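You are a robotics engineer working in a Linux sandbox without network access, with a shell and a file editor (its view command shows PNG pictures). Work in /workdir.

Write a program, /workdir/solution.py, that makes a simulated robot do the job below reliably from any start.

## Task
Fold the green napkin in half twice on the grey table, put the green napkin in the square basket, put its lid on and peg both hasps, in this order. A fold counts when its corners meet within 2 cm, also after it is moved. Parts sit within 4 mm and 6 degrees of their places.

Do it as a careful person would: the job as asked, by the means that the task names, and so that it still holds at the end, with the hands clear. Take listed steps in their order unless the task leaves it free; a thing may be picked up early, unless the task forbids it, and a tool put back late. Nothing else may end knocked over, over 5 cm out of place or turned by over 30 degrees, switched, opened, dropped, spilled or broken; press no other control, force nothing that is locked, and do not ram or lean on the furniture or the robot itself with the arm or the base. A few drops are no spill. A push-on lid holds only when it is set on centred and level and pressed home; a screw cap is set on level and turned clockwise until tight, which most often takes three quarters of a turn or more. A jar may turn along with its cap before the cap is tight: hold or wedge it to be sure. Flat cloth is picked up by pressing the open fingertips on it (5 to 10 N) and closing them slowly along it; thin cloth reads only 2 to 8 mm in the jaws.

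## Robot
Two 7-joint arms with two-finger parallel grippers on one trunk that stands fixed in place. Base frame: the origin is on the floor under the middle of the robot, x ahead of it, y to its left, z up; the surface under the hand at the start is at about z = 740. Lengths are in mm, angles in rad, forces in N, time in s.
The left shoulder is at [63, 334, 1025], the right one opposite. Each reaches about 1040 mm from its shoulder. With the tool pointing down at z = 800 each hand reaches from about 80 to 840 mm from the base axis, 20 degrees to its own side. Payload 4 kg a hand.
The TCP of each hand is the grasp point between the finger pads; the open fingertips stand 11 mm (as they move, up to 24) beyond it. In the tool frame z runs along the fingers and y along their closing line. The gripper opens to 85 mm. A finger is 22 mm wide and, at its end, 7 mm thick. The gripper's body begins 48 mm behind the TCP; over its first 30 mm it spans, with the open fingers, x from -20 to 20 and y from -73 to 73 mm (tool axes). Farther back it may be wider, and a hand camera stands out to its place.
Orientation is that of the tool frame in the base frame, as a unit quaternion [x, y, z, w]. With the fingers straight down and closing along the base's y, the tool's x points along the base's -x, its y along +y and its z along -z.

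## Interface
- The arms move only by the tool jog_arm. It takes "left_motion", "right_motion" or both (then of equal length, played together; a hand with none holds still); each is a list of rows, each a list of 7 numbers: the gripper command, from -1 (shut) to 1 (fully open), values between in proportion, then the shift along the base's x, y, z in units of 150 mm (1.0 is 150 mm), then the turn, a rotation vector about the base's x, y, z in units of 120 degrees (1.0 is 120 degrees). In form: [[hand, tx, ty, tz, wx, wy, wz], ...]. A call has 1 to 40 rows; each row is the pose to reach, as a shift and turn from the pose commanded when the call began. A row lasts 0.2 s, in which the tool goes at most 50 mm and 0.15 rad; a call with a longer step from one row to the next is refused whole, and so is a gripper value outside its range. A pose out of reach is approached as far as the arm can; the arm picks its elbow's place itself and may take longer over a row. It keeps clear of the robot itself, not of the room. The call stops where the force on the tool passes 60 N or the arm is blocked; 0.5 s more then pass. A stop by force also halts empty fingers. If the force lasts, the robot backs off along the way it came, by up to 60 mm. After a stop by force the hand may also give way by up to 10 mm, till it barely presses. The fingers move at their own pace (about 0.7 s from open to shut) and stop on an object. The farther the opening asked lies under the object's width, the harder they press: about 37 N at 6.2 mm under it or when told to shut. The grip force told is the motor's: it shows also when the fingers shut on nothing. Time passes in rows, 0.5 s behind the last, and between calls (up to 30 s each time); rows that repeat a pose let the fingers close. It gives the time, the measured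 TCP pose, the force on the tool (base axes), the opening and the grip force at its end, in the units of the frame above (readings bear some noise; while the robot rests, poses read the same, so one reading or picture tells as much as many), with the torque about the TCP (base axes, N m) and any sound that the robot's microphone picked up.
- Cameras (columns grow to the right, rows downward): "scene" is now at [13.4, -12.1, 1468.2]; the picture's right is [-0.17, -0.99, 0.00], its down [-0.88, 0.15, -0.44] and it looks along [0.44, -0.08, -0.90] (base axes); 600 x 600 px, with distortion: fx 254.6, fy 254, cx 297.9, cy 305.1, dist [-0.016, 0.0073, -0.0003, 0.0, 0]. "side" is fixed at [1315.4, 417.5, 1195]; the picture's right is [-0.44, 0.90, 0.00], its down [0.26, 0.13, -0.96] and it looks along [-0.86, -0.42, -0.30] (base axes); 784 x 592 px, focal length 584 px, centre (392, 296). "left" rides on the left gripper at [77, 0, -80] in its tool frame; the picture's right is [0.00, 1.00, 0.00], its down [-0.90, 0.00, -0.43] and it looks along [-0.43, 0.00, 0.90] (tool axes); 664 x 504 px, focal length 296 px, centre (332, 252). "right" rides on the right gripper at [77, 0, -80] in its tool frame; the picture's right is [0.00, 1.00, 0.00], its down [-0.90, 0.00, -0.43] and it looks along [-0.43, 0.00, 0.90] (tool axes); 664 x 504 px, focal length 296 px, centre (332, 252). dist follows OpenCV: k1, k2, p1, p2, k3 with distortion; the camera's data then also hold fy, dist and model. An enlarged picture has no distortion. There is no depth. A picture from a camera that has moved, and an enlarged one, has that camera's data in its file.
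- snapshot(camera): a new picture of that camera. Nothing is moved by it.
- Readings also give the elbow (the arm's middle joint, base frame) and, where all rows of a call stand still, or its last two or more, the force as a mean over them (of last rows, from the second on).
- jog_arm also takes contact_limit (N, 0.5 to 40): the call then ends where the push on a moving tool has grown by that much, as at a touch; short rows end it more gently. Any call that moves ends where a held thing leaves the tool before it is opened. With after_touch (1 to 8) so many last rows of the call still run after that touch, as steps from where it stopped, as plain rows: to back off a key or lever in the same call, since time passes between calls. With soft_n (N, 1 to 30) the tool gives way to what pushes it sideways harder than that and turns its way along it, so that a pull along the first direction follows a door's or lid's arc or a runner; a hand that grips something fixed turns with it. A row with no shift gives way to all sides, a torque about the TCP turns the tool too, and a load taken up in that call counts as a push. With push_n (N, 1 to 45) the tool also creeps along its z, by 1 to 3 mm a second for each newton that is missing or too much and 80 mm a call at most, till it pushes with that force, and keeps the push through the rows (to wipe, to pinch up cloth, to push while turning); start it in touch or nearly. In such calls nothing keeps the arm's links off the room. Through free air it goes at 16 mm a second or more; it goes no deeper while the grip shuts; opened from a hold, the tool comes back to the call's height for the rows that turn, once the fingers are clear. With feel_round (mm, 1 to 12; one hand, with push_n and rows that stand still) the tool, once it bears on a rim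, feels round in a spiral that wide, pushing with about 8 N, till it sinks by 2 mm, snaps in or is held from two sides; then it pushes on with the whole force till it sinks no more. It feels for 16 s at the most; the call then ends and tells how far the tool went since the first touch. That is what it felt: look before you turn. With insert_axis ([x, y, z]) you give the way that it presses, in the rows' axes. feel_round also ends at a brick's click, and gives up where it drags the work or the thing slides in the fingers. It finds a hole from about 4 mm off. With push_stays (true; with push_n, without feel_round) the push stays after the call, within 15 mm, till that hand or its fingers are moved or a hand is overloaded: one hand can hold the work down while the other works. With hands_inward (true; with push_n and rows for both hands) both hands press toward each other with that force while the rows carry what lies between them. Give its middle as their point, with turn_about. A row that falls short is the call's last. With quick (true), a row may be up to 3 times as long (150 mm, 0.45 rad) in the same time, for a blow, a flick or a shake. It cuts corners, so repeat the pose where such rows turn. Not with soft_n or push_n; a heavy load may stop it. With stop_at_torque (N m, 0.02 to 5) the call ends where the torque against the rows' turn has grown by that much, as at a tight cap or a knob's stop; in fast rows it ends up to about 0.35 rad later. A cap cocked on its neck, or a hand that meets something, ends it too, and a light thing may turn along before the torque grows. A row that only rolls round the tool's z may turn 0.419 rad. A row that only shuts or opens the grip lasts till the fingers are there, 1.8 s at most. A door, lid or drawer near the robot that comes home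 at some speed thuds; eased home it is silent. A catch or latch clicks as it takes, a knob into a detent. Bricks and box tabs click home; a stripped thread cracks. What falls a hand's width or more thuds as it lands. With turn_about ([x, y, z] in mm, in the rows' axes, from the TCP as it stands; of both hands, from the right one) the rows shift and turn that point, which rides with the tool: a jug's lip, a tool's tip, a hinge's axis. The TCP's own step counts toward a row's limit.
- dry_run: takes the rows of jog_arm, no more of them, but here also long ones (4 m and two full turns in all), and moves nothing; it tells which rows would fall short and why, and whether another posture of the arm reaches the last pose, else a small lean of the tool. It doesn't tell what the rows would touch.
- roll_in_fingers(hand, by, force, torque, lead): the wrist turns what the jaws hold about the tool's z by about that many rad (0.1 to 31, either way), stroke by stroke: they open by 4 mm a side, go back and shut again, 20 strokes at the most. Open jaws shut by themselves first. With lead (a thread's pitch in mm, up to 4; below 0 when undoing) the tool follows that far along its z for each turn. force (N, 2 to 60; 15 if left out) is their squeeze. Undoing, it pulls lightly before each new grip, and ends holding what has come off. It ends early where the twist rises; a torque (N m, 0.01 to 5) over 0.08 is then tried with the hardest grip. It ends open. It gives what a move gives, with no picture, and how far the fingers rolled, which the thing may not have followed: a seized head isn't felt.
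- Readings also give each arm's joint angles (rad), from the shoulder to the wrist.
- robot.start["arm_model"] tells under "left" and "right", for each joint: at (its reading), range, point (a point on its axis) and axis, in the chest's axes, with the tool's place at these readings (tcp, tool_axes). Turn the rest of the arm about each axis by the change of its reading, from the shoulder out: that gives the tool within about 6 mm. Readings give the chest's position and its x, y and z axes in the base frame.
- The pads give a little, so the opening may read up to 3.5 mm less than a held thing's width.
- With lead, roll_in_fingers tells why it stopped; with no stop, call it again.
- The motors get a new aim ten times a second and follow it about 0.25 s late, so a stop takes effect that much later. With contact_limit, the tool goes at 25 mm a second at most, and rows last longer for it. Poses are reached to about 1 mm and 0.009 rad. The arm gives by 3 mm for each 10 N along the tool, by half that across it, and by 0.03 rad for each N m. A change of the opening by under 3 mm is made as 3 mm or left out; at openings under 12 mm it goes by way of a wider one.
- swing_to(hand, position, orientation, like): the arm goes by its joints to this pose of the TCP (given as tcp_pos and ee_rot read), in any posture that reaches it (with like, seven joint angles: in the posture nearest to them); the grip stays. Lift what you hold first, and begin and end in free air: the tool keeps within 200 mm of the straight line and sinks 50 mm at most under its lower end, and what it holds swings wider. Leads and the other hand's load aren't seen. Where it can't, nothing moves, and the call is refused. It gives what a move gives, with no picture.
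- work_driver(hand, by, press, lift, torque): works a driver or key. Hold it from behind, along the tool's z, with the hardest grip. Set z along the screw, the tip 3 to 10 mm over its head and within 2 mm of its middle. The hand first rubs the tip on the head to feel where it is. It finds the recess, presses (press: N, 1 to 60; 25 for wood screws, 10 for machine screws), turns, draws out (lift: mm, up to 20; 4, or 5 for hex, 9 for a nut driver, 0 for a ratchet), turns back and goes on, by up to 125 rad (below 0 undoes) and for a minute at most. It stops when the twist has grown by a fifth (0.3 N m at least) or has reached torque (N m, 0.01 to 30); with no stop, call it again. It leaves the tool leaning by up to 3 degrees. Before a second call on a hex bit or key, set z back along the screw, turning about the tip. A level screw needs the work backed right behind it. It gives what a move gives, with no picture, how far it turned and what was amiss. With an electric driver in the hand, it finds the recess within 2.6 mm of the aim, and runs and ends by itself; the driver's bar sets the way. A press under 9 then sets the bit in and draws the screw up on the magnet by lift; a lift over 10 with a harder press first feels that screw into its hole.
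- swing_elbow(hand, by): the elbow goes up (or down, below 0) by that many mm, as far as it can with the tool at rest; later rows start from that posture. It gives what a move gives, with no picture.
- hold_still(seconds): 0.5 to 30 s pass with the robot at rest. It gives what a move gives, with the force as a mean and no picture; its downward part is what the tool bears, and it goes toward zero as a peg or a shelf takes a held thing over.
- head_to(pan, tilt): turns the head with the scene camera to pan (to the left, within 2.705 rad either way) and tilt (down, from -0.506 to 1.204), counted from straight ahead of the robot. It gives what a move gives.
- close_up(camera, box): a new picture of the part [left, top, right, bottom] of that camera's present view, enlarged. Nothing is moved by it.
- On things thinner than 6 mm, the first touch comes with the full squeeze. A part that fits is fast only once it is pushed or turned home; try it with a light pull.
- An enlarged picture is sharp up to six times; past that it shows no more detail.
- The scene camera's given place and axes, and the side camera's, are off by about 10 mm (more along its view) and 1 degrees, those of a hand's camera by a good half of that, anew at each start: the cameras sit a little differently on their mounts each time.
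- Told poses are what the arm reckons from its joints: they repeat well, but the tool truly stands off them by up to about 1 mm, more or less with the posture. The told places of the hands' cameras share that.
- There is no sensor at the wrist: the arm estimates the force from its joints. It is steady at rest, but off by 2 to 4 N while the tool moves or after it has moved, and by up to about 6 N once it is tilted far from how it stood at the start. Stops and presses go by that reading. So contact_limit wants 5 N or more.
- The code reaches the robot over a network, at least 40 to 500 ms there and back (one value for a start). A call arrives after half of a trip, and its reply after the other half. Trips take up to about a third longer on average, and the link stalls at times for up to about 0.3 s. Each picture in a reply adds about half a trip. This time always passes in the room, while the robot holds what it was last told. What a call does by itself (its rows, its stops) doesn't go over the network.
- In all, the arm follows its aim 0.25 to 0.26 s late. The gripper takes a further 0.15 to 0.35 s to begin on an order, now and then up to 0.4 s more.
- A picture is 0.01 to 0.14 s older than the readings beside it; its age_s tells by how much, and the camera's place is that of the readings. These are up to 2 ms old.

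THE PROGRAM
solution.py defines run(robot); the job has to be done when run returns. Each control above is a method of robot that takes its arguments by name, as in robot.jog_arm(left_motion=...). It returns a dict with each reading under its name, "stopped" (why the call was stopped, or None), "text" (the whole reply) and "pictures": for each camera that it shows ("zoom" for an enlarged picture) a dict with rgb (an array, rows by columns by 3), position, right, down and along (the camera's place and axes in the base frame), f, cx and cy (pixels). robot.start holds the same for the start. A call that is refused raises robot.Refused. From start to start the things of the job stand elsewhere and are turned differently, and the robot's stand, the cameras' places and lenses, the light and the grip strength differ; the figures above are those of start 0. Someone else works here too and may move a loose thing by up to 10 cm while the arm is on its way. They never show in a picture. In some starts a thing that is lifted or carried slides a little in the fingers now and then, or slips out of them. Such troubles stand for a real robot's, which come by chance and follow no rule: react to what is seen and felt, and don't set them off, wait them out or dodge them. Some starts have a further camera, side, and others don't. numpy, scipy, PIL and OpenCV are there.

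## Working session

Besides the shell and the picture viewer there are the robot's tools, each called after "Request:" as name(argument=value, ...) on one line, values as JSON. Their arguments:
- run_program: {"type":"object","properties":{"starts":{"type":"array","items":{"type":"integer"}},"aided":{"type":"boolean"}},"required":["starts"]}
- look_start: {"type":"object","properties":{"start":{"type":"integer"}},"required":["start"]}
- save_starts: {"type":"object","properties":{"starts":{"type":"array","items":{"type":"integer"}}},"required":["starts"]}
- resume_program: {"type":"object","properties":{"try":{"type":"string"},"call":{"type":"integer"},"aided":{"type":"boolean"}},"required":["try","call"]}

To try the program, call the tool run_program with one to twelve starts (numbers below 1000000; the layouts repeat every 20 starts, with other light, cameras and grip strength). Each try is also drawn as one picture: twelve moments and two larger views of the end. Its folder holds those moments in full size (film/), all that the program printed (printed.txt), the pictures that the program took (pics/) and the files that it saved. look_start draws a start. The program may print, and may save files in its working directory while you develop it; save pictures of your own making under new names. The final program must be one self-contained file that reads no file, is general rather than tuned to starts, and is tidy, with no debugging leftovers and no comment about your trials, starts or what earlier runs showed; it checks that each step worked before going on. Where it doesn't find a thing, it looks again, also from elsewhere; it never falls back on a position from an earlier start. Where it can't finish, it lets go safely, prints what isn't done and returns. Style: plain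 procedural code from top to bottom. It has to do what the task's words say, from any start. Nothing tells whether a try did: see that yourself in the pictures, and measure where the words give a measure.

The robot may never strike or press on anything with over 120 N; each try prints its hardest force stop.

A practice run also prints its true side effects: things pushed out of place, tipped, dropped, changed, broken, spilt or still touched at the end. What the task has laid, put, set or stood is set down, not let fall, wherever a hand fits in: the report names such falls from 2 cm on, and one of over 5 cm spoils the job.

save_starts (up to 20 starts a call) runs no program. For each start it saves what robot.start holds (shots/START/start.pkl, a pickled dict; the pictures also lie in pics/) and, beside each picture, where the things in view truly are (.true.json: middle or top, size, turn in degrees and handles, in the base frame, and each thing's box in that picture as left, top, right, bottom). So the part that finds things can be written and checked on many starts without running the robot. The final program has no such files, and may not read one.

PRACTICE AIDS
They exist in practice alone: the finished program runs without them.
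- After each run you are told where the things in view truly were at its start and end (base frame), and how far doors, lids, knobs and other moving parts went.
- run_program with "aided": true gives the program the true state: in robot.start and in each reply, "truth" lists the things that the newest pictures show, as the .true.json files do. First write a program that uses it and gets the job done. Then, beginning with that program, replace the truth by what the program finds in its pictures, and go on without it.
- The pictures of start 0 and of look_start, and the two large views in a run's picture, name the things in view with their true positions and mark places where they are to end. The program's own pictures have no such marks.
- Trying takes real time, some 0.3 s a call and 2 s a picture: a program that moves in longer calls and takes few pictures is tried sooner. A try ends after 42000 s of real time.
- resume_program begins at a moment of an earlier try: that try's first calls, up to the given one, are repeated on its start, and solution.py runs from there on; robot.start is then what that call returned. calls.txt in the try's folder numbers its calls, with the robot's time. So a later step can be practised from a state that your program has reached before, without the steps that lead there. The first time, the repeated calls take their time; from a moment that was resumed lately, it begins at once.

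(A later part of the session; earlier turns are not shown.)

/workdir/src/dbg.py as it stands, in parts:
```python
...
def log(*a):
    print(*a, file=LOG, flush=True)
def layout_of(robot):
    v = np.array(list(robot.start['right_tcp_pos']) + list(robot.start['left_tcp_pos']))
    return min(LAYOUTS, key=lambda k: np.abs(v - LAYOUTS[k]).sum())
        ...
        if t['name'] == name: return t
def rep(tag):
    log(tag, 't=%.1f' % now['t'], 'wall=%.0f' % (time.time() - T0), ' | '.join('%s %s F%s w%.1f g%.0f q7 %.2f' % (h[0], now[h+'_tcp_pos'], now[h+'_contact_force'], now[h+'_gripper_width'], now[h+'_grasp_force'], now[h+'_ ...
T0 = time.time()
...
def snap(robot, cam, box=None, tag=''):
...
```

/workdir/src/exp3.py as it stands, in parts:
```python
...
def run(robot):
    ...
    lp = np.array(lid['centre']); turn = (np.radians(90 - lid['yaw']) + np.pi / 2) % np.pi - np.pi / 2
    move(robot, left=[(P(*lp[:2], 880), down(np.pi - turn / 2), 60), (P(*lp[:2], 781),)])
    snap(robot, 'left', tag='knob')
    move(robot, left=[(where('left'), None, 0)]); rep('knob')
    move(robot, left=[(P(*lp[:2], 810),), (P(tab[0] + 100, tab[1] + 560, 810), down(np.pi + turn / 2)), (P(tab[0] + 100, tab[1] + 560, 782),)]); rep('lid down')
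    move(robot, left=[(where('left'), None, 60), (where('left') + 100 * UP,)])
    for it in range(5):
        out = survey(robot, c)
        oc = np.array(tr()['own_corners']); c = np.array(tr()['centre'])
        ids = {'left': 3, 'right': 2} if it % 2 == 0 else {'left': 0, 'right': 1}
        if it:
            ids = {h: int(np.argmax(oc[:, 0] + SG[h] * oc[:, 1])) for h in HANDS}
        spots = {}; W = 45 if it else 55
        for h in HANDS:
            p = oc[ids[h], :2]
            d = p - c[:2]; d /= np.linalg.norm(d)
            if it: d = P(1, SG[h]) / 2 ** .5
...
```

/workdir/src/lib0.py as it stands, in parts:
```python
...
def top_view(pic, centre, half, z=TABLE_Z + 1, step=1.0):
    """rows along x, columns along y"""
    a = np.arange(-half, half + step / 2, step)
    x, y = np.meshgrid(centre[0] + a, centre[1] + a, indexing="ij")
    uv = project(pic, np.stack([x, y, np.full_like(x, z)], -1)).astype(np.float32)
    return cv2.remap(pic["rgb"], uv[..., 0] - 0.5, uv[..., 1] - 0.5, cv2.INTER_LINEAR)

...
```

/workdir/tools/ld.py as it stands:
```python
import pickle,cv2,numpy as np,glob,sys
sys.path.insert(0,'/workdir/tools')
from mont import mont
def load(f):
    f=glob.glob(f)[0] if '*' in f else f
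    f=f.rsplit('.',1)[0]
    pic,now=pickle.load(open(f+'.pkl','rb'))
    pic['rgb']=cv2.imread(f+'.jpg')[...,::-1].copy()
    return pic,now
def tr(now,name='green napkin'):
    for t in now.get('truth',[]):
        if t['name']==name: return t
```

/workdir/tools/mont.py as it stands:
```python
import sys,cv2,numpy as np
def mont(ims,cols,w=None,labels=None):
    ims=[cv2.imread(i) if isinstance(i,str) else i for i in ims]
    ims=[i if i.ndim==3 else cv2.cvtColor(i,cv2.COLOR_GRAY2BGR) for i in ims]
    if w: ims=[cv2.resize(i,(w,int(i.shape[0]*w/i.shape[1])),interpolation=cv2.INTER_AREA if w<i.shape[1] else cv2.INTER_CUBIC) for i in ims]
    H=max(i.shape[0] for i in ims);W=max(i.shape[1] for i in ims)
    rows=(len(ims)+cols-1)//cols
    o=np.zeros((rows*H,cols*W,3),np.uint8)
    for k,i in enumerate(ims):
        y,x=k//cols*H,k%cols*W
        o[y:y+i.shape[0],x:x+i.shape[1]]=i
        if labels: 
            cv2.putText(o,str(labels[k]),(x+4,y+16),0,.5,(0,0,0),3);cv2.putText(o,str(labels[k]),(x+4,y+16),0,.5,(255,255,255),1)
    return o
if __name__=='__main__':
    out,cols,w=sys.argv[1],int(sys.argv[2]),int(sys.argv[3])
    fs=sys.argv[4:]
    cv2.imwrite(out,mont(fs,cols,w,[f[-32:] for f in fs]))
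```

```bash
cd /workdir && python3 - <<'E'
import re,glob
from collections import Counter
C=Counter()
for f in sorted(glob.glob('runs/00[45]_start*/log.txt')):
    L=[l for l in open(f) if re.match(r'PINCH|lifted|up |laid|stretch',l)]
    seq=[]
    for l in L:
        ws=re.findall(r'w(\d+\.\d) g(\d+)',l)
        if l.startswith('PINCH'): seq.append([l.split()[1]])
        if seq: seq[-1].append(ws)
    for s in seq:
        for h in (0,1):
            try: 
                a=s[1][h];b=s[2][h];c=s[-1][h]
            except: continue
            C[(s[0],'w%.0f'%float(a[0]),'hi' if int(a[1])>25 else 'lo','->','w%.0f'%float(b[0]),'hi' if int(b[1])>25 else 'lo','kept' if float(c[0])>0.5 else 'lost')]+=1
for k,v in sorted(C.items()): print(v,*k)
E
grep -n "push_n" runs/005_start0/calls.txt | head -3 | cut -c1-600; sed -n 1,30p runs/005_start0/calls.txt | cut -c1-200
```

```text
1 w30 w1 lo -> w1 lo kept
1 w30 w2 lo -> w2 lo kept
1 w30 w3 lo -> w3 lo kept
1 w30 w6 hi -> w6 hi kept
1 w30 w6 lo -> w2 hi kept
1 w30 w9 hi -> w2 lo kept
1 w40 w1 hi -> w1 hi kept
1 w40 w1 hi -> w1 hi lost
2 w40 w2 hi -> w2 hi kept
1 w40 w2 lo -> w1 lo kept
1 w40 w3 hi -> w2 hi kept
2 w40 w4 lo -> w2 hi kept
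1 w40 w5 lo -> w0 hi lost
1 w40 w6 lo -> w2 hi kept
13 w45 w0 hi -> w0 hi lost
1 w45 w0 lo -> w0 hi lost
21 w45 w0 lo -> w0 lo lost
1 w45 w1 hi -> w1 hi lost
1 w45 w1 lo -> w1 hi lost
3 w45 w1 lo -> w1 lo lost
1 w45 w16 lo -> w0 hi lost
1 w45 w2 hi -> w1 hi kept
12 w45 w2 hi -> w2 hi kept
24 w45 w2 lo -> w2 lo kept
1 w45 w24 hi -> w24 hi kept
2 w45 w3 hi -> w2 hi kept
1 w45 w3 hi -> w3 hi kept
1 w45 w3 lo -> w1 lo lost
3 w45 w3 lo -> w2 lo kept
1 w45 w3 lo -> w2 lo lost
1 w45 w3 lo -> w3 lo kept
1 w45 w4 lo -> w0 hi lost
5 w45 w4 lo -> w2 hi kept
2 w45 w4 lo -> w2 lo kept
1 w45 w4 lo -> w4 lo kept
1 w45 w5 lo -> w2 hi kept
1 w45 w55 lo -> w40 lo lost
1 w45 w6 lo -> w0 hi lost
1 w45 w6 lo -> w2 hi kept
3 w45 w7 lo -> w0 lo lost
2 w55 w0 hi -> w0 hi lost
1 w55 w1 lo -> w1 lo lost
1 w55 w12 hi -> w12 lo kept
8 w55 w2 hi -> w2 hi kept
11 w55 w2 lo -> w2 lo kept
3 w55 w3 hi -> w2 hi kept
1 w55 w3 lo -> w2 hi kept
4 w55 w3 lo -> w2 lo kept
6 w55 w3 lo -> w3 lo kept
3 w55 w4 lo -> w3 lo kept
1 w55 w56 lo -> w12 lo lost
1 w55 w7 lo -> w7 lo kept
1 7.9 s swing_to
2 16.1 s swing_to
3 18.2 s jog_arm
4 18.3 s snapshot
5 19.9 s jog_arm
6 22.8 s jog_arm
7 24.8 s jog_arm
8 28.5 s jog_arm
9 28.6 s snapshot
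10 32.0 s jog_arm
11 38.1 s jog_arm
12 39.1 s jog_arm
13 39.1 s snapshot
14 39.3 s snapshot
15 42.2 s jog_arm
16 43.8 s jog_arm
17 43.8 s snapshot
18 47.7 s jog_arm
19 47.7 s snapshot
20 49.5 s jog_arm
21 52.5 s jog_arm
22 52.5 s snapshot
23 56.1 s jog_arm
24 62.3 s jog_arm
25 63.3 s jog_arm
26 63.3 s snapshot
27 63.4 s snapshot
28 65.2 s jog_arm
29 67.5 s jog_arm
30 67.6 s snapshot
```

```bash
cd /workdir && ls runs/005_start3/*.jpg | head -40; python3 - <<'E'
import sys
sys.path.insert(0,'tools')
from ld import *
fs=['runs/005_start3/p02_left_top.jpg','runs/005_start3/p07_left_top.jpg','runs/005_start3/p12_left_top.jpg','runs/005_start3/p08_left_pinched.jpg']
cv2.imwrite('v/a.png',mont(fs,2,664))
E
```

```text
runs/005_start3/p01_left_knob.jpg
runs/005_start3/p02_left_top.jpg
runs/005_start3/p03_left_pinched.jpg
runs/005_start3/p04_right_pinched.jpg
runs/005_start3/p05_scene_taut.jpg
runs/005_start3/p06_left_laid.jpg
runs/005_start3/p07_left_top.jpg
runs/005_start3/p08_left_pinched.jpg
runs/005_start3/p09_right_pinched.jpg
runs/005_start3/p10_scene_taut.jpg
runs/005_start3/p11_left_laid.jpg
runs/005_start3/p12_left_top.jpg
runs/005_start3/p13_left_pinched.jpg
runs/005_start3/p14_right_pinched.jpg
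runs/005_start3/p15_left_top.jpg
runs/005_start3/p16_left_pinched.jpg
runs/005_start3/p17_right_pinched.jpg
runs/005_start3/p18_scene_taut.jpg
runs/005_start3/p19_left_laid.jpg
runs/005_start3/p20_left_top.jpg
runs/005_start3/p21_left_pinched.jpg
runs/005_start3/p22_right_pinched.jpg
runs/005_start3/p23_left_top.jpg
```

View /workdir/v/a.png

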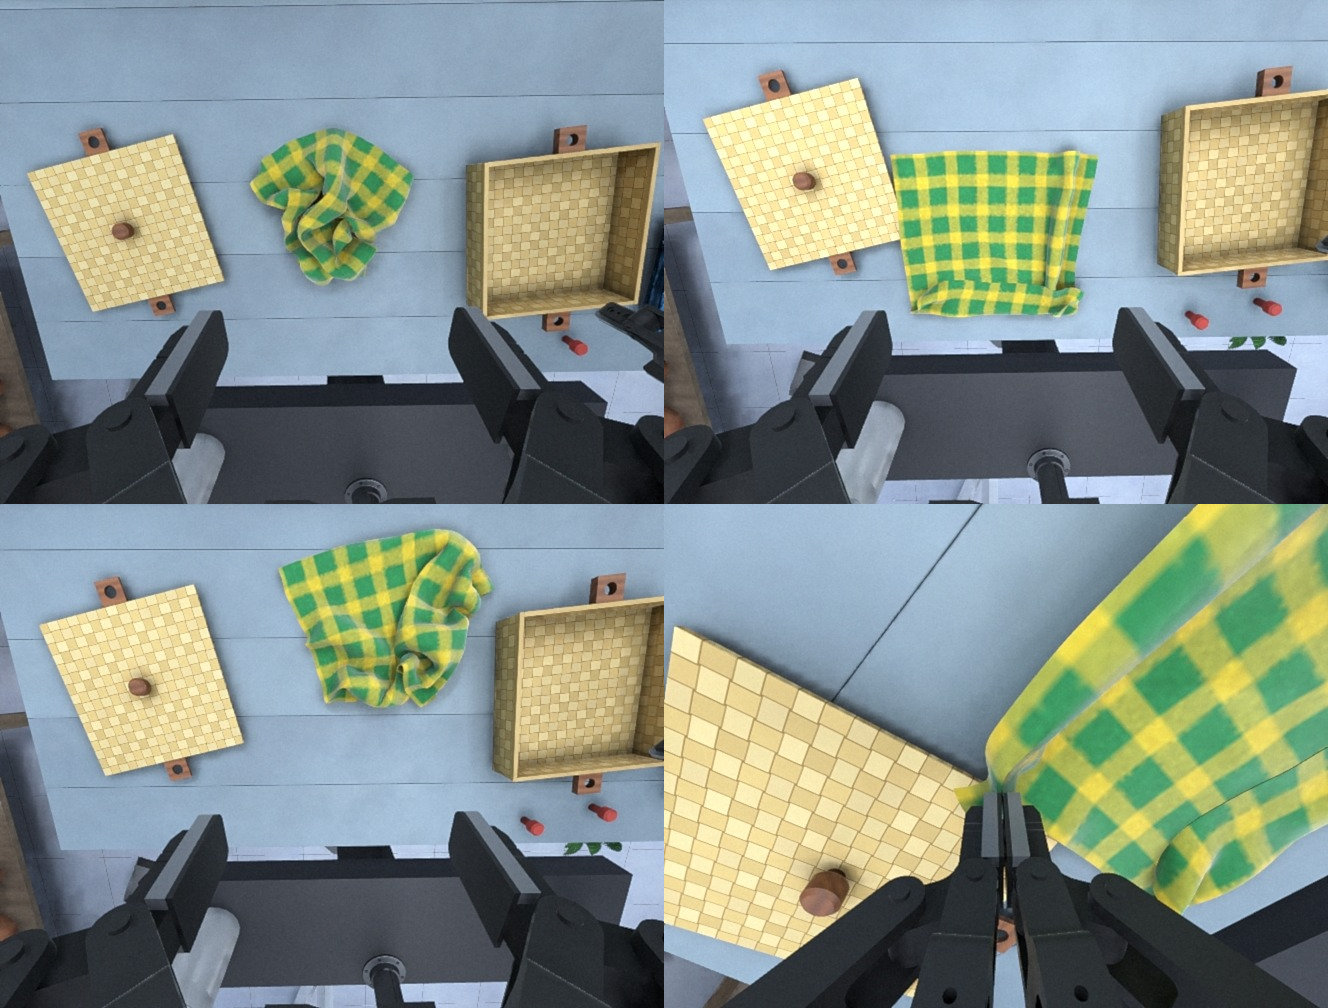

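```bash
cd /workdir && python3 - <<'E'
import pickle,json
s=pickle.load(open('shots/0/start.pkl','rb'))
print(s.keys())
print(json.dumps(s['arm_model'])[:2500])
import numpy as np
for k in range(20):
    d=json.load(open(f'shots/{k}/pics/000_scene.true.json'))['things']
    T={t['name']:t for t in d}
    pe=[t['centre'][:2] for t in d if t['name']=='basket peg']
    g=lambda n,key='centre':[int(v) for v in T[n][key][:2]] if n in T else None
    print(k,'tab',g('grey table','top'),'bas',g('plaited basket'),T.get('plaited basket',{}).get('yaw'),'lid',g('plaited lid'),T.get('plaited lid',{}).get('yaw'),'nap',g('green napkin'),'pegs',pe)
E
```

```text
dict_keys(['stopped', 'text', 't', 'left_tcp_pos', 'left_ee_rot', 'left_contact_force', 'left_wrist_torque', 'left_gripper_width', 'left_grasp_force', 'left_joint angles', 'left_elbow', 'right_tcp_pos', 'right_ee_rot', 'right_contact_force', 'right_wrist_torque', 'right_gripper_width', 'right_grasp_force', 'right_joint angles', 'right_elbow', 'chest position', 'chest axes', 'head pan, tilt', 'pictures', 'arm_model'])
{"left": {"at": [0.7004, 0.3283, -0.10804, 1.41895, 0.03491, 1.39574, 2.33351], "range": [[-3.05433, 3.05433], [-2.19911, 2.19911], [-3.05433, 3.05433], [0.03491, 2.53073], [-3.05433, 3.05433], [-2.04204, 2.04204], [-3.05433, 3.05433]], "point": [[60.0, 330.0, -128.4], [63.5, 334.1, 0.0], [119.4, 295.3, 199.1], [166.7, 247.1, 398.5], [303.8, 94.2, 362.5], [375.7, 18.6, 344.1], [375.6, 18.3, 176.7]], "axis": [[0.0, 0.0, -1.0], [0.6446, 0.7646, 0.0], [0.2465, -0.2078, 0.9466], [0.7189, 0.6943, -0.0348], [0.6798, -0.7126, -0.1737], [0.7235, 0.6903, -0.0003], [0.0, -0.0005, -1.0]], "slides": [false, false, false, false, false, false, false], "tcp": [375.6, 18.3, 34.6], "tool_axes": [[-1.0, 0.0008, 0.0], [0.0008, 1.0,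 -0.0005], [0.0, -0.0005, -1.0]]}, "right": {"at": [1.99456, -0.66165, 1.31458, 1.66853, 0.64001, 1.64777, 2.45341], "range": [[-3.05433, 3.05433], [-2.19911, 2.19911], [-3.05433, 3.05433], [0.03491, 2.53073], [-3.05433, 3.05433], [-2.04204, 2.04204], [-3.05433, 3.05433]], "point": [[60.0, -330.0, -128.4], [64.9, -327.8, 0.0], [123.9, -443.0, 166.0], [173.5, -557.1, 335.7], [330.8, -421.6, 355.8], [412.4, -354.5, 364.0], [412.5, -354.4, 196.6]], "axis": [[0.0, 0.0, 1.0], [-0.9116, -0.4111, 0.0], [-0.2526, 0.5601, -0.7889], [-0.5448, 0.5915, 0.5944], [-0.7711, -0.6319, -0.0779], [-0.6337, 0.7735, -0.0011], [-0.0015, 0.0002, 1.0]], "slides": [false, false, false, false, false, false, false], "tcp": [412.7, -354.5, 54.5], "tool_axes": [[-1.0, 0.0018, -0.0015], [0.0018, 1.0, -0.0002], [0.0015, -0.0002, -1.0]]}}
0 tab [635, -140] bas [550, -334] -77.0 lid [472, 316] -21.0 nap [549, -29] pegs [[317.0, -258.0], [328.0, -425.0]]
1 tab [635, -90] bas [571, -274] -82.0 lid [495, 358] 107.0 nap [577, 64] pegs [[336.0, -244.0], [335.0, -392.0]]
2 tab [585, -190] bas [474, -359] 178.0 lid [437, 256] -118.0 nap [503, -96] pegs [[293.0, -307.0], [299.0, -487.0]]
3 tab [585, -90] bas [500, -276] -84.0 lid [429, 355] -77.0 nap [521, 63] pegs [[278.0, -239.0], [301.0, -356.0]]
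4 tab [635, -90] bas [572, -274] -7.0 lid [464, 422] -149.0 nap [530, -9] pegs [[333.0, -222.0], [326.0, -348.0]]
5 tab [685, -190] bas [611, -371] -95.0 lid [538, 281] -93.0 nap [636, -98] pegs [[406.0, -317.0], [367.0, -447.0]]
6 tab [585, -140] bas [506, -314] -84.0 lid [436, 302] 58.0 nap [450, -59] pegs [[306.0, -303.0], [287.0, -444.0]]
7 tab [585, -190] bas [497, -365] 178.0 lid [437, 277] 145.0 nap [480, -50] pegs [[310.0, -307.0], [286.0, -498.0]]
8 tab [585, -140] bas [498, -323] -98.0 lid [414, 309] 168.0 nap [423, 21] pegs [[292.0, -280.0], [281.0, -406.0]]
9 tab [635, -90] bas [577, -287] -87.0 lid [487, 410] -106.0 nap [568, 9] pegs [[343.0, -225.0], [358.0, -392.0]]
10 tab [635, -140] bas [564, -326] -78.0 lid [449, 349] 176.0 nap [570, 10] pegs [[340.0, -286.0], [325.0, -434.0]]
11 tab [585, -90] bas [527, -251] 111.0 lid [437, 362] 10.0 nap [510, 70] pegs [[292.0, -243.0], [286.0, -364.0]]
12 tab [685, -40] bas [615, -208] -103.0 lid [530, 414] 172.0 nap [551, 123] pegs [[407.0, -184.0], [406.0, -340.0]]
13 tab [635, -90] bas [584, -287] -97.0 lid [496, 360] -18.0 nap [541, 16] pegs [[350.0, -252.0], [339.0, -385.0]]
14 tab [635, -140] bas [574, -292] 11.0 lid [464, 329] 13.0 nap [475, -41] pegs [[361.0, -279.0], [326.0, -399.0]]
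15 tab [585, -90] bas [472, -259] -10.0 lid [429, 356] -162.0 nap [423, -6] pegs [[274.0, -224.0], [296.0, -369.0]]
16 tab [585, 10] bas [528, -202] -92.0 lid [434, 456] 57.0 nap [529, 102] pegs [[319.0, -142.0], [279.0, -260.0]]
17 tab [535, -40] bas [477, -249] -97.0 lid [398, 428] 154.0 nap [473, 129] pegs [[222.0, -201.0], [221.0, -326.0]]
18 tab [635, -40] bas [570, -264] -91.0 lid [495, 421] -18.0 nap [563, 142] pegs [[352.0, -168.0], [322.0, -309.0]]
19 tab [635, -240] bas [564, -446] -98.0 lid [487, 236] -71.0 nap [567, -49] pegs [[319.0, -372.0], [364.0, -504.0]]
```

```bash
cd /workdir && cat > tools/rect.py <<'E'
import sys,glob
sys.path.insert(0,'/workdir/tools')
from ld import *
exec(open('/workdir/src/lib0.py').read())
def rect(f,half=230,centre=None,z=741):
    pic,now_=load(f); t=tr(now_)
    c=np.array(t['centre'][:2]) if centre is None else np.array(centre)
    v=top_view(pic,c,half,z)[::-1,::-1,::-1].copy()
    if t:
        for i,p in enumerate(t['own_corners']):
            q=(int(half-(p[1]-c[1])),int(half-(p[0]-c[0])))
            cv2.circle(v,q,4,(0,0,255),-1); cv2.putText(v,str(i),(q[0]+5,q[1]),0,.5,(255,0,255),2)
    return v
if __name__=='__main__':
    out,cols,w,half=sys.argv[1],int(sys.argv[2]),int(sys.argv[3]),int(sys.argv[4])
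    fs=sys.argv[5:]
    cv2.imwrite(out,mont([rect(f,half) for f in fs],cols,w,[f.split('start')[-1].replace('_left','').replace('_right','')[:-4] for f in fs]))
E
python3 tools/rect.py v/a.png 4 340 190 runs/005_start*/p02_left_top.jpg; python3 tools/rect.py v/b.png 4 340 240 runs/005_start*/p07_left_top.jpg
```

```text
(no output)
```

View /workdir/v/a.png

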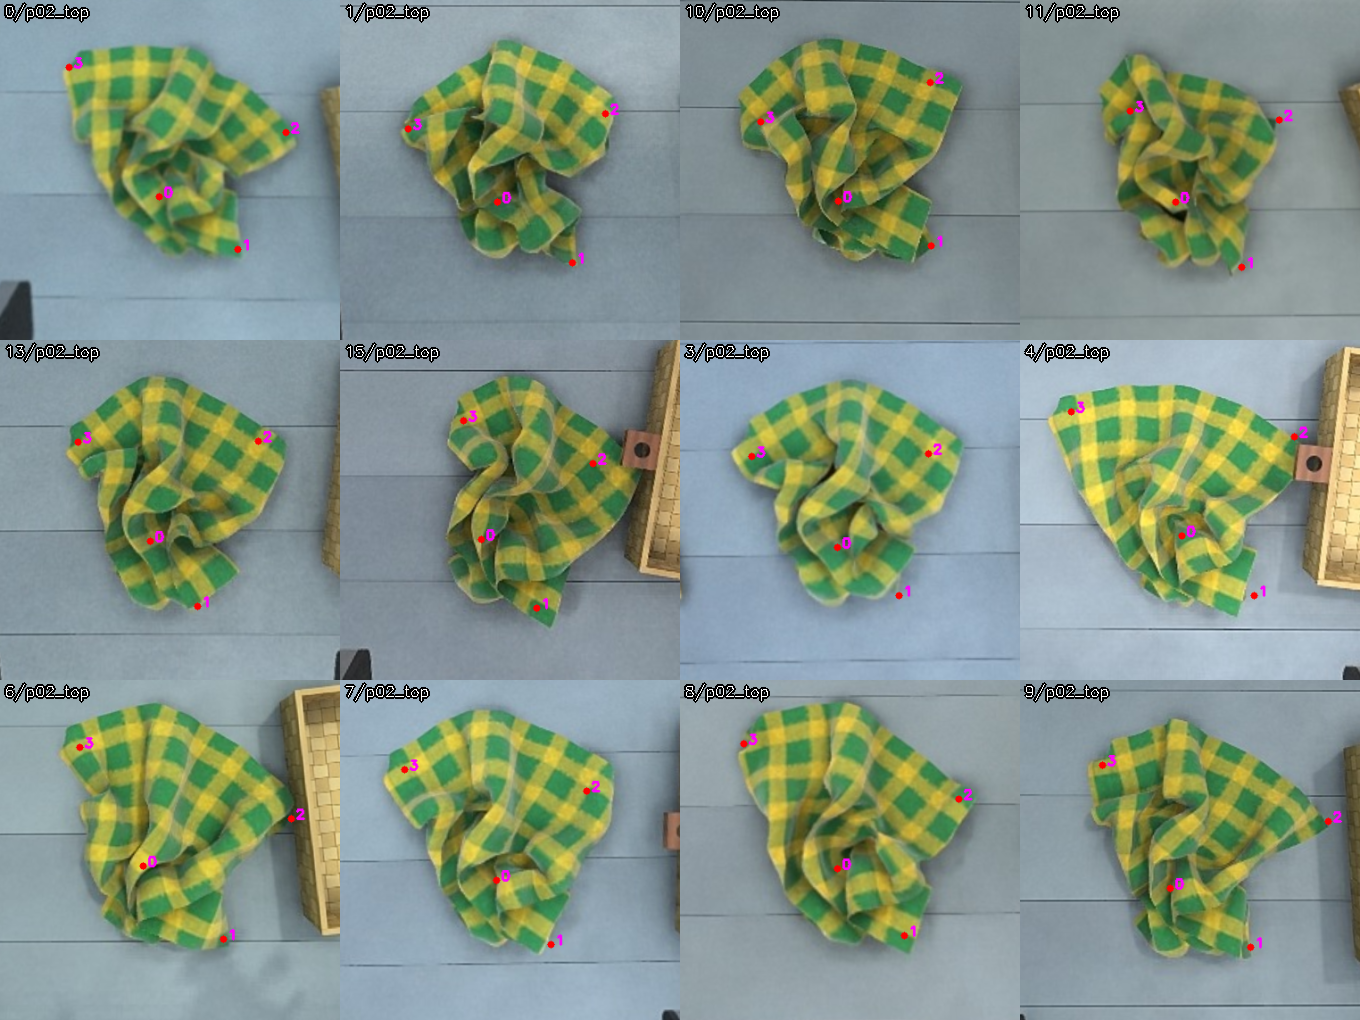

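View /workdir/v/b.png

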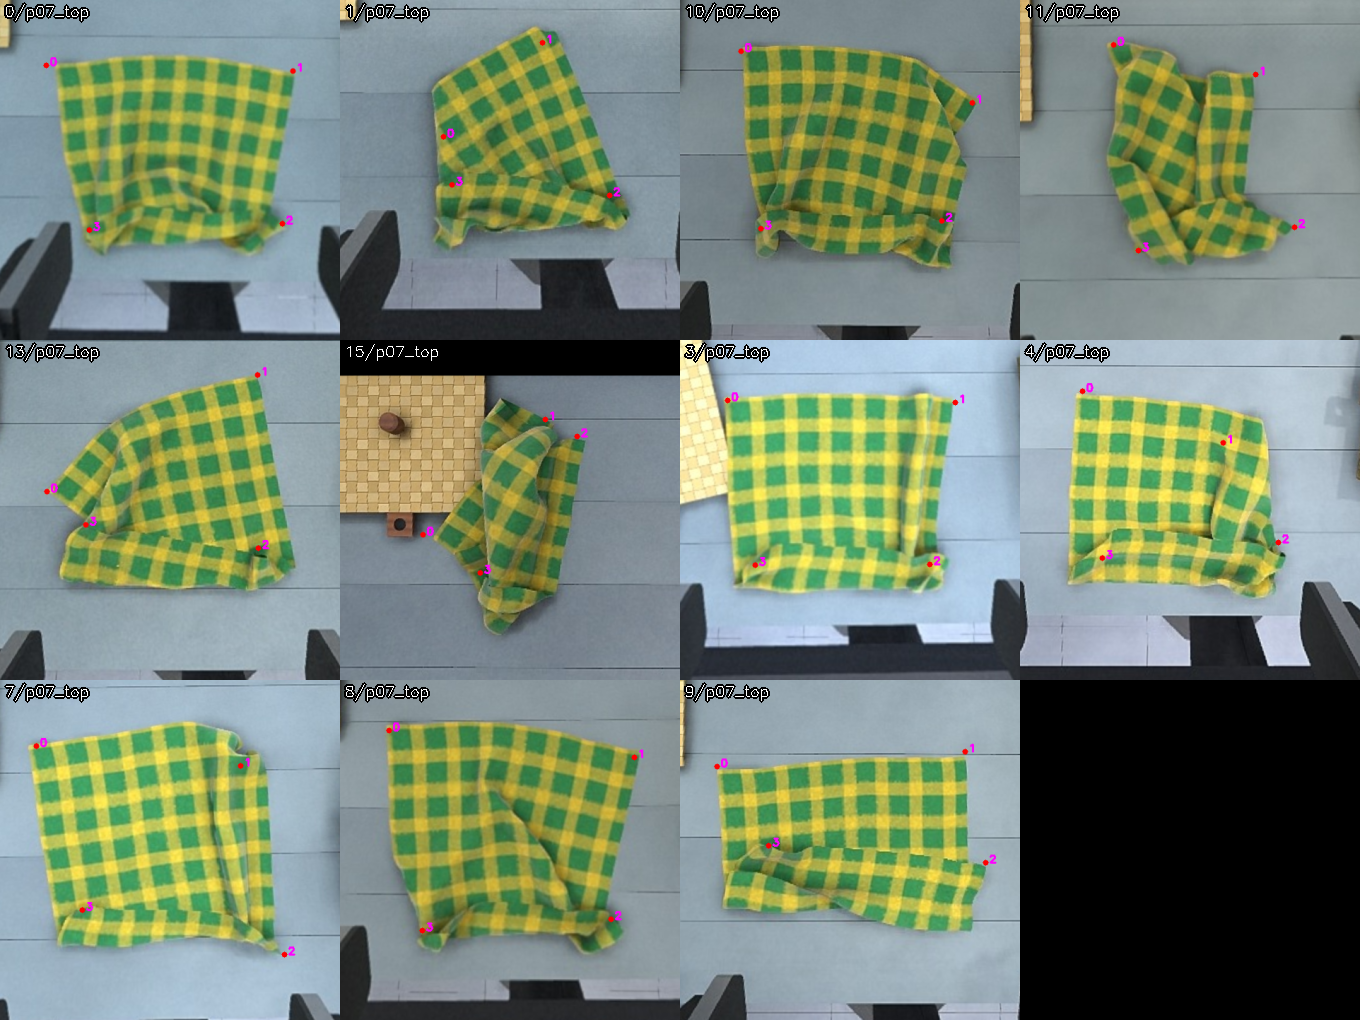

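```bash
cd /workdir && cat > tools/kin.py <<'E'
import pickle,numpy as np
from scipy.spatial.transform import Rotation as R
S=pickle.load(open('/workdir/shots/0/start.pkl','rb'))
AM=S['arm_model']; CH=np.array(S['chest position'])
def fk(h,q,pts=False):
    m=AM[h]; Rm=np.eye(3); t=np.zeros(3); P=[];A=[]
    for i in range(7):
        p=Rm@np.array(m['point'][i])+t; a=Rm@np.array(m['axis'][i]); a/=np.linalg.norm(a)
        P.append(p+CH);A.append(a)
        r=R.from_rotvec(a*(q[i]-m['at'][i])).as_matrix()
        Rm=r@Rm; t=r@(t-p)+p
    pos=Rm@np.array(m['tcp'])+t+CH; rot=Rm@np.array(m['tool_axes']).T
    return (pos,rot,np.array(P),np.array(A)) if pts else (pos,rot)
def ik(h,pos,rot,q0,it=60):
    q=np.array(q0,float); lo,hi=np.array(AM[h]['range']).T
    for _ in range(it):
        p,r,P,A=fk(h,q,True)
        e=np.r_[(pos-p)/300,R.from_matrix(rot.as_matrix()@r.T).as_rotvec()]
        J=np.r_[np.cross(A,p-P).T/300,A.T]
        q=np.clip(q+J.T@np.linalg.solve(J@J.T+1e-3*np.eye(6),e*min(1,.3/(np.linalg.norm(e)+1e-9))),lo,hi)
        if np.linalg.norm(e)<1e-4: break
    return q,np.linalg.norm(e[:3])*300
if __name__=='__main__':
    for q4 in (0.035,0.3,0.5,2.3,2.45,2.53):
        p,r,P,A=fk('right',[0,.4,0,q4,0,1.25,0],True)
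        print(q4,np.linalg.norm(P[5]-P[1]),np.linalg.norm(p-P[5]),P[1])
    for h in('left','right'):
        p,r,P,A=fk(h,[0,.4,0,1.5,0,1.25,0],True);print(p,r.round(2),A.round(2))
E
python3 tools/kin.py; cat runs/005_start3/calls.txt | head -3; grep -h "lid down" runs/005_start*/log.txt | cut -c1-90
```

```text
0.035 735.0883715724977 309.50021452973886 [  59.99055395 -335.27121129 1024.7       ]
0.3 727.1048475651563 309.5002145297387 [  59.99055395 -335.27121129 1024.7       ]
0.5 712.8083761311469 309.50021452973857 [  59.99055395 -335.27121129 1024.7       ]
2.3 315.5716856626413 309.5002145297388 [  59.99055395 -335.27121129 1024.7       ]
2.45 268.49065208985184 309.5002145297387 [  59.99055395 -335.27121129 1024.7       ]
2.53 243.4297135433399 309.50021452973886 [  59.99055395 -335.27121129 1024.7       ]
[ 518.74560575  328.63885134 1001.09959315] [[ 1.   -0.   -0.01]
 [-0.   -1.    0.  ]
 [-0.01 -0.   -1.  ]] [[ 0.    0.   -1.  ]
 [ 0.    1.    0.  ]
 [ 0.39 -0.    0.92]
 [ 0.    1.   -0.  ]
 [ 0.95 -0.   -0.32]
 [ 0.    1.    0.  ]
 [-0.01  0.   -1.  ]]
[ 518.6662526  -328.49140382 1001.09048313] [[ 1.   -0.   -0.01]
 [-0.   -1.    0.  ]
 [-0.01 -0.   -1.  ]] [[ 0.    0.    1.  ]
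 [ 0.    1.    0.  ]
 [-0.39  0.   -0.92]
 [ 0.    1.    0.  ]
 [-0.95  0.    0.32]
 [ 0.    1.    0.  ]
 [ 0.01 -0.    1.  ]]
1 8.3 s swing_to
2 16.3 s swing_to
3 18.2 s jog_arm
lid down t=22.8 wall=84 l [734.8, 419.9, 781.7] F[0.1, -3.6, -2.7] w25.3 g37 q7 0.60 | r [
lid down t=24.4 wall=86 l [735.3, 469.6, 782.6] F[-2.3, 1.9, -1.7] w25.5 g29 q7 0.29 | r [
lid down t=23.7 wall=81 l [734.5, 419.8, 781.5] F[-0.6, -0.2, -0.9] w25.5 g35 q7 0.72 | r 
lid down t=23.7 wall=81 l [685.2, 469.7, 781.6] F[0.1, 0.7, -0.4] w25.6 g25 q7 -0.42 | r [
lid down t=24.3 wall=80 l [735.2, 469.9, 782.5] F[-0.8, 0.7, -1.9] w25.5 g28 q7 0.72 | r [
lid down t=23.1 wall=80 l [684.8, 470.0, 781.7] F[0.6, 0.7, -2.4] w25.5 g35 q7 -0.35 | r [
lid down t=22.6 wall=80 l [684.9, 469.7, 781.9] F[-0.7, 0.4, -1.3] w0.0 g29 q7 0.25 | r [4
lid down t=21.9 wall=82 l [734.9, 469.9, 781.2] F[0.2, 0.7, -4.0] w25.6 g28 q7 -0.28 | r [
lid down t=20.9 wall=76 l [685.9, 420.2, 781.9] F[-0.8, -0.1, -0.4] w25.6 g43 q7 -0.15 | r
lid down t=21.3 wall=79 l [685.3, 370.9, 782.6] F[-1.5, 0.3, -1.5] w25.6 g28 q7 0.36 | r [
lid down t=22.9 wall=81 l [685.6, 420.1, 782.3] F[-0.8, 2.8, -0.1] w25.6 g38 q7 0.60 | r [
lid down t=23.4 wall=81 l [734.6, 470.0, 780.6] F[0.6, 0.0, -0.1] w25.6 g26 q7 0.05 | r [4
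```

```bash
cd /workdir && cat > src/lib1.py <<'E'
import time
import cv2
import numpy as np
from scipy.optimize import least_squares
from scipy.spatial.transform import Rotation

HANDS = ("left", "right")
SIDE = {"left": 1, "right": -1}
SHOULDER = {"left": np.array([60.0, 335.0, 1025.0]), "right": np.array([60.0, -335.0, 1025.0])}
TABLE_Z = 740.0
UP = np.array([0.0, 0.0, 1.0])
TIP = 24.3
now = {}
grip = {"left": 85.0, "right": 85.0}

def note(reply):
    now.update({k: v for k, v in reply.items() if k != "pictures"})
    return reply

def where(hand):
    return np.array(now[hand + "_tcp_pos"], float)

def facing(hand):
    return Rotation.from_quat(now[hand + "_ee_rot"])

def gap(hand):
    return now[hand + "_gripper_width"]

def at(xy, z):
    return np.array([xy[0], xy[1], z], float)

def unit(angle):
    return np.array([np.cos(angle), np.sin(angle)])

def heading(v):
    return np.arctan2(v[1], v[0])

def nearest(angle, to, period):
    return to + (angle - to + period / 2) % period - period / 2

def tool(yaw, lean=(0, 0)):
    """Fingers down, the camera toward yaw, the wrist leaning by lean (rad along x and y)."""
    return Rotation.from_rotvec([-lean[1], lean[0], 0]) * Rotation.from_euler("xz", [np.pi, yaw])

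def bearing(hand, xy):
    return heading(np.asarray(xy)[:2] - SHOULDER[hand][:2])

def reaches(hand, pos, rot):
    return 272 < np.linalg.norm(pos - 309.5 * rot.apply(UP) - SHOULDER[hand]) < 718

def play(robot, tracks, **options):
    count = len(next(iter(tracks.values())))
    first = 0
    while first < count:
        last = min(first + 40, count)
        while any((t[last - 1][1] * facing(h).inv()).magnitude() > 2.8 for h, t in tracks.items()) or (last - first > 20 and any((r * facing(h).inv()).magnitude() > 2.8 for h, t in tracks.items() for _, r, _ in t[first:last])):
            last -= 1
        motions = {}
        for hand, track in tracks.items():
            origin, back = where(hand), facing(hand).inv()
            motions[hand + "_motion"] = [
                [float(np.clip(width / 42.5 - 1, -1, 1)), *((pos - origin) / 150).tolist(),
                 *((rot * back).as_rotvec() / np.radians(120)).tolist()]
                for pos, rot, width in track[first:last]]
            grip[hand] = track[last - 1][2]
        reply = note(robot.jog_arm(**motions, **options))
        if reply["stopped"]:
            log('stopped', reply['stopped'][:110])
            break
        first = last
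    return reply

def move(robot, speed=230.0, **goals):
    """goals: hand=[(pos, rot or None, width or None), ...]"""
    options = {k: goals.pop(k) for k in list(goals) if k not in HANDS}
    state = {h: (where(h), facing(h), grip[h]) for h in goals}
    tracks = {h: [] for h in goals}
    for leg in range(len(next(iter(goals.values())))):
        ends, turns, rows = {}, {}, 1
        for h in goals:
            goal = list(goals[h][leg]) + [None, None]
            ends[h] = tuple(state[h][i] if goal[i] is None else goal[i] for i in range(3))
            middle = tool(bearing(h, (state[h][0] + ends[h][0]) / 2))
            turns[h] = middle, (state[h][1] * middle.inv()).as_rotvec(), (ends[h][1] * middle.inv()).as_rotvec()
            rows = max(rows, np.linalg.norm(ends[h][0] - state[h][0]) / (0.2 * speed), np.linalg.norm(turns[h][2] - turns[h][1]) / 0.14)
        rows = int(np.ceil(rows))
        for h in goals:
            middle, a, b = turns[h]
            for s in np.arange(1, rows + 1) / rows:
                tracks[h].append((state[h][0] + s * (ends[h][0] - state[h][0]), Rotation.from_rotvec(a + s * (b - a)) * middle, ends[h][2]))
            state[h] = ends[h]
    reply = play(robot, tracks, **options)
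    for h in goals:
        e = np.linalg.norm(where(h) - state[h][0]), (facing(h) * state[h][1].inv()).magnitude()
        if not reply['stopped'] and (e[0] > 6 or e[1] > 0.04) and 'push_n' not in options: log('SHORT', h, np.round(e, 2), state[h][0].round(), now[h + '_joint angles'])
    return reply

def stand(robot, hand, pos, rot):
    like = [-SIDE[hand] * bearing(hand, pos), 0.4, 0, 1.5, 0, 1.25, 0]
    note(robot.swing_to(hand=hand, position=list(map(float, pos)), orientation=rot.as_quat().tolist(), like=like))

def project(pic, points):
    d = np.asarray(points, float) - pic["position"]
    depth = d @ pic["along"]
    return np.stack([pic["cx"] + pic["f"] * (d @ pic["right"]) / depth, pic["cy"] + pic["f"] * (d @ pic["down"]) / depth], -1)

def top_view(pic, centre, half, z=TABLE_Z + 1, step=1.0):
    """rows along x, columns along y"""
    a = np.arange(-half, half + step / 2, step)
    x, y = np.meshgrid(centre[0] + a, centre[1] + a, indexing="ij")
    uv = project(pic, np.stack([x, y, np.full_like(x, z)], -1)).astype(np.float32)
    return cv2.remap(pic["rgb"], uv[..., 0] - 0.5, uv[..., 1] - 0.5, cv2.INTER_LINEAR)
E
python3 - <<'E'
import re
s=open('/workdir/src/dbg.py').read()
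s=s.replace("""def rep(tag):
    log(tag, 't=%.1f' % now['t'], 'wall=%.0f' % (time.time() - T0), ' | '.join('%s %s F%s w%.1f g%.0f q7 %.2f' % (h[0], now[h+'_tcp_pos'], now[h+'_contact_force'], now[h+'_gripper_width'], now[h+'_grasp_force'], now[h+'_joint angles'][6]) for h in HANDS))""",
"""def rep(tag, hands=HANDS):
    log(tag, 't=%.1f' % now['t'], 'wall=%.0f' % (time.time() - T0), ' | '.join('%s %s F%s w%.1f g%.0f q3 %.1f q7 %.1f' % (h[0], now[h+'_tcp_pos'], np.round(now[h+'_contact_force']).astype(int).tolist(), now[h+'_gripper_width'], now[h+'_grasp_force'], now[h+'_joint angles'][2], now[h+'_joint angles'][6]) for h in hands))
def trs(name): return [t for t in now.get('truth', []) if t['name'] == name]""")
s=s.replace("[1, 92]","[1, 96]")
open('/workdir/src/dbg.py','w').write(s)
E
cat > src/exp4.py <<'E'
def show(name):
    for t in trs(name): log('      ', name, t['centre'], t['yaw'], t['tilt'], t['foot_top_z'])
def look(robot, hand, xy, z, yaw, tag, lean=(0, 0)):
    move(robot, **{hand: [(at(xy, z), tool(yaw, lean))]})
    return snap(robot, hand, tag=tag)
def run(robot):
    note(robot.start)
    k = layout_of(robot)
    v = [0, 2, 4, 5, 7, 11, 12, 14, 15, 16, 17, 19].index(k)
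    err = [0, 1.5, 3, 4.5][v % 4]; yerr = np.radians([0, 1, 2][v // 4]); ed = unit(v * 1.1)
    log('layout', k, err, yerr)
    lid = tr(name='plaited lid'); nap = P(*tr()['centre'][:2]); bas = tr(name='plaited basket'); tab = tr(name='grey table')['top']
    for h in HANDS:
        stand(robot, h, P(480, SIDE[h] * 260, 1090), tool(0, (-0.2, 0)))
    for h in HANDS: snap(robot, h, tag='first')
    snap(robot, 'scene', tag='first')
    lp = P(*lid['centre'][:2]); bp = P(*bas['centre'][:2])
    T = {'left': lp, 'right': bp}
    for i, (d, z, yaw) in enumerate([((0, 0), 1000, -1.4), ((0, 0), 900, 0), ((0, 0), 1000, 1.4), ((-40, 0), 1090, 0)]):
        move(robot, **{h: [(at(T[h] + d, z), tool(yaw * SIDE[h]))] for h in HANDS})
        for h in HANDS: snap(robot, h, tag='cal%d' % i)
    rep('calibrated')
    # left hand brings the lid to the middle
    lid = tr(name='plaited lid') or lid
    snap(robot, 'scene', tag='s'); lid = tr(name='plaited lid'); bas = tr(name='plaited basket'); lp = P(*lid['centre'][:2]); bp = P(*bas['centre'][:2])
    turn = nearest(np.radians(bas['yaw'] - lid['yaw']), 0, np.pi)
    look(robot, 'left', lp, 860, -turn / 2, 'knob'); show('plaited lid')
    lp = P(*tr(name='plaited lid')['centre'][:2])
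    move(robot, left=[(at(lp, 781), None, 60), (None, None, 0)]); rep('knob', ['left'])
    mid = P(480, tab[1] + 150)
    move(robot, left=[(at(lp, 860),), (at(lp + (0, 20), 860), tool(turn / 2))]); snap(robot, 'left', tag='heldlid'); show('plaited lid')
    nap = P(*tr()['centre'][:2]) if tr() else nap
    mid = P(max(470, 0), min(tab[1] + 380, 235))
    mid = P(380, 235) if tab[1] + 400 > 235 else P(400, tab[1] + 400)
    move(robot, left=[(at(mid, 860),), (at(mid, 800),)])
    move(robot, left=[(at(mid, 776),)], contact_limit=6); rep('lid down', ['left'])
    move(robot, left=[(None, None, 60), (at(mid, 900),), (P(450, 500, 1000), tool(0), 85)])
    look(robot, 'right', mid, 880, 0.6, 'knob'); show('plaited lid')
    lid = tr(name='plaited lid'); lp = P(*lid['centre'][:2])
    turn = nearest(np.radians(bas['yaw'] - lid['yaw']), 0, np.pi)
    y0 = nearest(np.radians(lid['yaw']), 0.2, np.pi / 2)
    move(robot, right=[(at(lp, 830), tool(y0), 60), (at(lp, 781),), (None, None, 0)]); rep('knob', ['right'])
    move(robot, right=[(at(lp, 865),)]); snap(robot, 'right', tag='heldlid'); show('plaited lid')
    move(robot, right=[(at(bp, 865), tool(y0 + turn + yerr))]); snap(robot, 'right', tag='overbasket'); show('plaited lid')
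    snap(robot, 'scene', tag='s'); show('plaited lid'); show('plaited basket')
    bas = tr(name='plaited basket'); bp = P(*bas['centre'][:2])
    move(robot, right=[(at(bp + err * ed, 850),)])
    move(robot, right=[(at(bp + err * ed, 825),)], contact_limit=6); rep('lid touch', ['right'])
    snap(robot, 'right', tag='touch'); show('plaited lid'); show('plaited basket')
    r = play(robot, {'right': [(where('right'), facing('right'), 0)] * 3}, push_n=10, feel_round=5); rep('lid felt', ['right']); log(r['text'][:420])
    snap(robot, 'right', tag='felt'); show('plaited lid'); show('plaited basket')
    move(robot, right=[(None, None, 60), (where('right') + 140 * UP, None, 60)])
    snap(robot, 'right', tag='lidon'); show('plaited lid'); show('plaited basket')
    snap(robot, 'scene', tag='s')
    pegs = [P(*t['centre'][:2]) for t in trs('basket peg')]
    bas = tr(name='plaited basket'); bp = P(*bas['centre'][:2])
    for j, (peg, s) in enumerate(zip(pegs, (1, -1))):
        hole = bp + s * 135 * unit(np.radians(bas['yaw'] + 90))
        best = None
        for lean in (0, 0.15, 0.3, 0.45):
            picks = [a for a in np.arange(-1.8, 1.9, 0.3) if reaches('right', at(peg, 786), tool(a + bearing('right', peg), lean * unit(a + bearing('right', peg))))]
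            puts = [a for a in np.arange(-1.8, 1.9, 0.3) if all(reaches('right', at(hole, z), tool(a + bearing('right', hole), lean * unit(a + bearing('right', hole)))) for z in (830, 880))]
            if picks and puts: break
        a, b = min(picks, key=abs) + bearing('right', peg), min(puts, key=abs) + bearing('right', hole)
        ra, rb = tool(a, lean * unit(a)), tool(b, lean * unit(b))
        log('peg', peg, 'hole', hole, 'lean', lean, a, b)
        move(robot, right=[(at(hole, 900), rb, 50)]); snap(robot, 'right', tag='hole')
        move(robot, right=[(at(peg, 900), ra, 50), (at(peg, 860),)]); snap(robot, 'right', tag='peg'); show('basket peg')
        peg = min((P(*t['centre'][:2]) for t in trs('basket peg')), key=lambda p: np.linalg.norm(p - peg), default=peg)
        aim = at(peg, 772) - 14 * ra.apply(UP)
        move(robot, right=[(aim + 30 * UP,), (aim,), (None, None, 0)]); rep('peg gripped', ['right'])
        off = where('right') - at(peg, 740)
        off = (rb * ra.inv()).apply(off)
        move(robot, right=[(aim + 100 * UP,), (at(hole, 840) + off, rb)]); snap(robot, 'right', tag='heldpeg'); show('basket peg')
        e = [0, 1.2, 2.4, 3.5][(v + j) % 4] * unit(v + 2 * j)
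        move(robot, right=[(at(hole + e, 814) + off,)])
        move(robot, right=[(at(hole + e, 778) + off,)], contact_limit=6); rep('peg touch e=%.1f tip z %.1f' % (np.linalg.norm(e), where('right')[2] - off[2]), ['right'])
        r = play(robot, {'right': [(where('right'), facing('right'), 0)] * 3}, push_n=10, feel_round=4, insert_axis=[0, 0, -1]); rep('peg felt tip z %.1f' % (where('right')[2] - off[2]), ['right']); log(r['text'][:420])
        move(robot, right=[(None, None, 45), (where('right') + 70 * UP, None, 45)])
        snap(robot, 'right', tag='pegin'); show('basket peg'); show('plaited lid'); show('plaited basket')
    look(robot, 'right', bp, 1000, 0, 'end')
    rep('end')
E
cat src/lib1.py src/dbg.py src/exp4.py > solution.py; python3 -c "
exec(open('src/lib1.py').read())
print(tool(0).as_matrix().round(2), tool(1.57).as_matrix().round(2), tool(0,(-.2,0)).apply(UP))"; python3 -m py_compile solution.py
```

```text
[[ 1.  0.  0.]
 [ 0. -1. -0.]
 [ 0.  0. -1.]] [[ 0.  1.  0.]
 [ 1. -0. -0.]
 [ 0.  0. -1.]] [ 1.98669331e-01 -1.22464680e-16 -9.80066578e-01]
```

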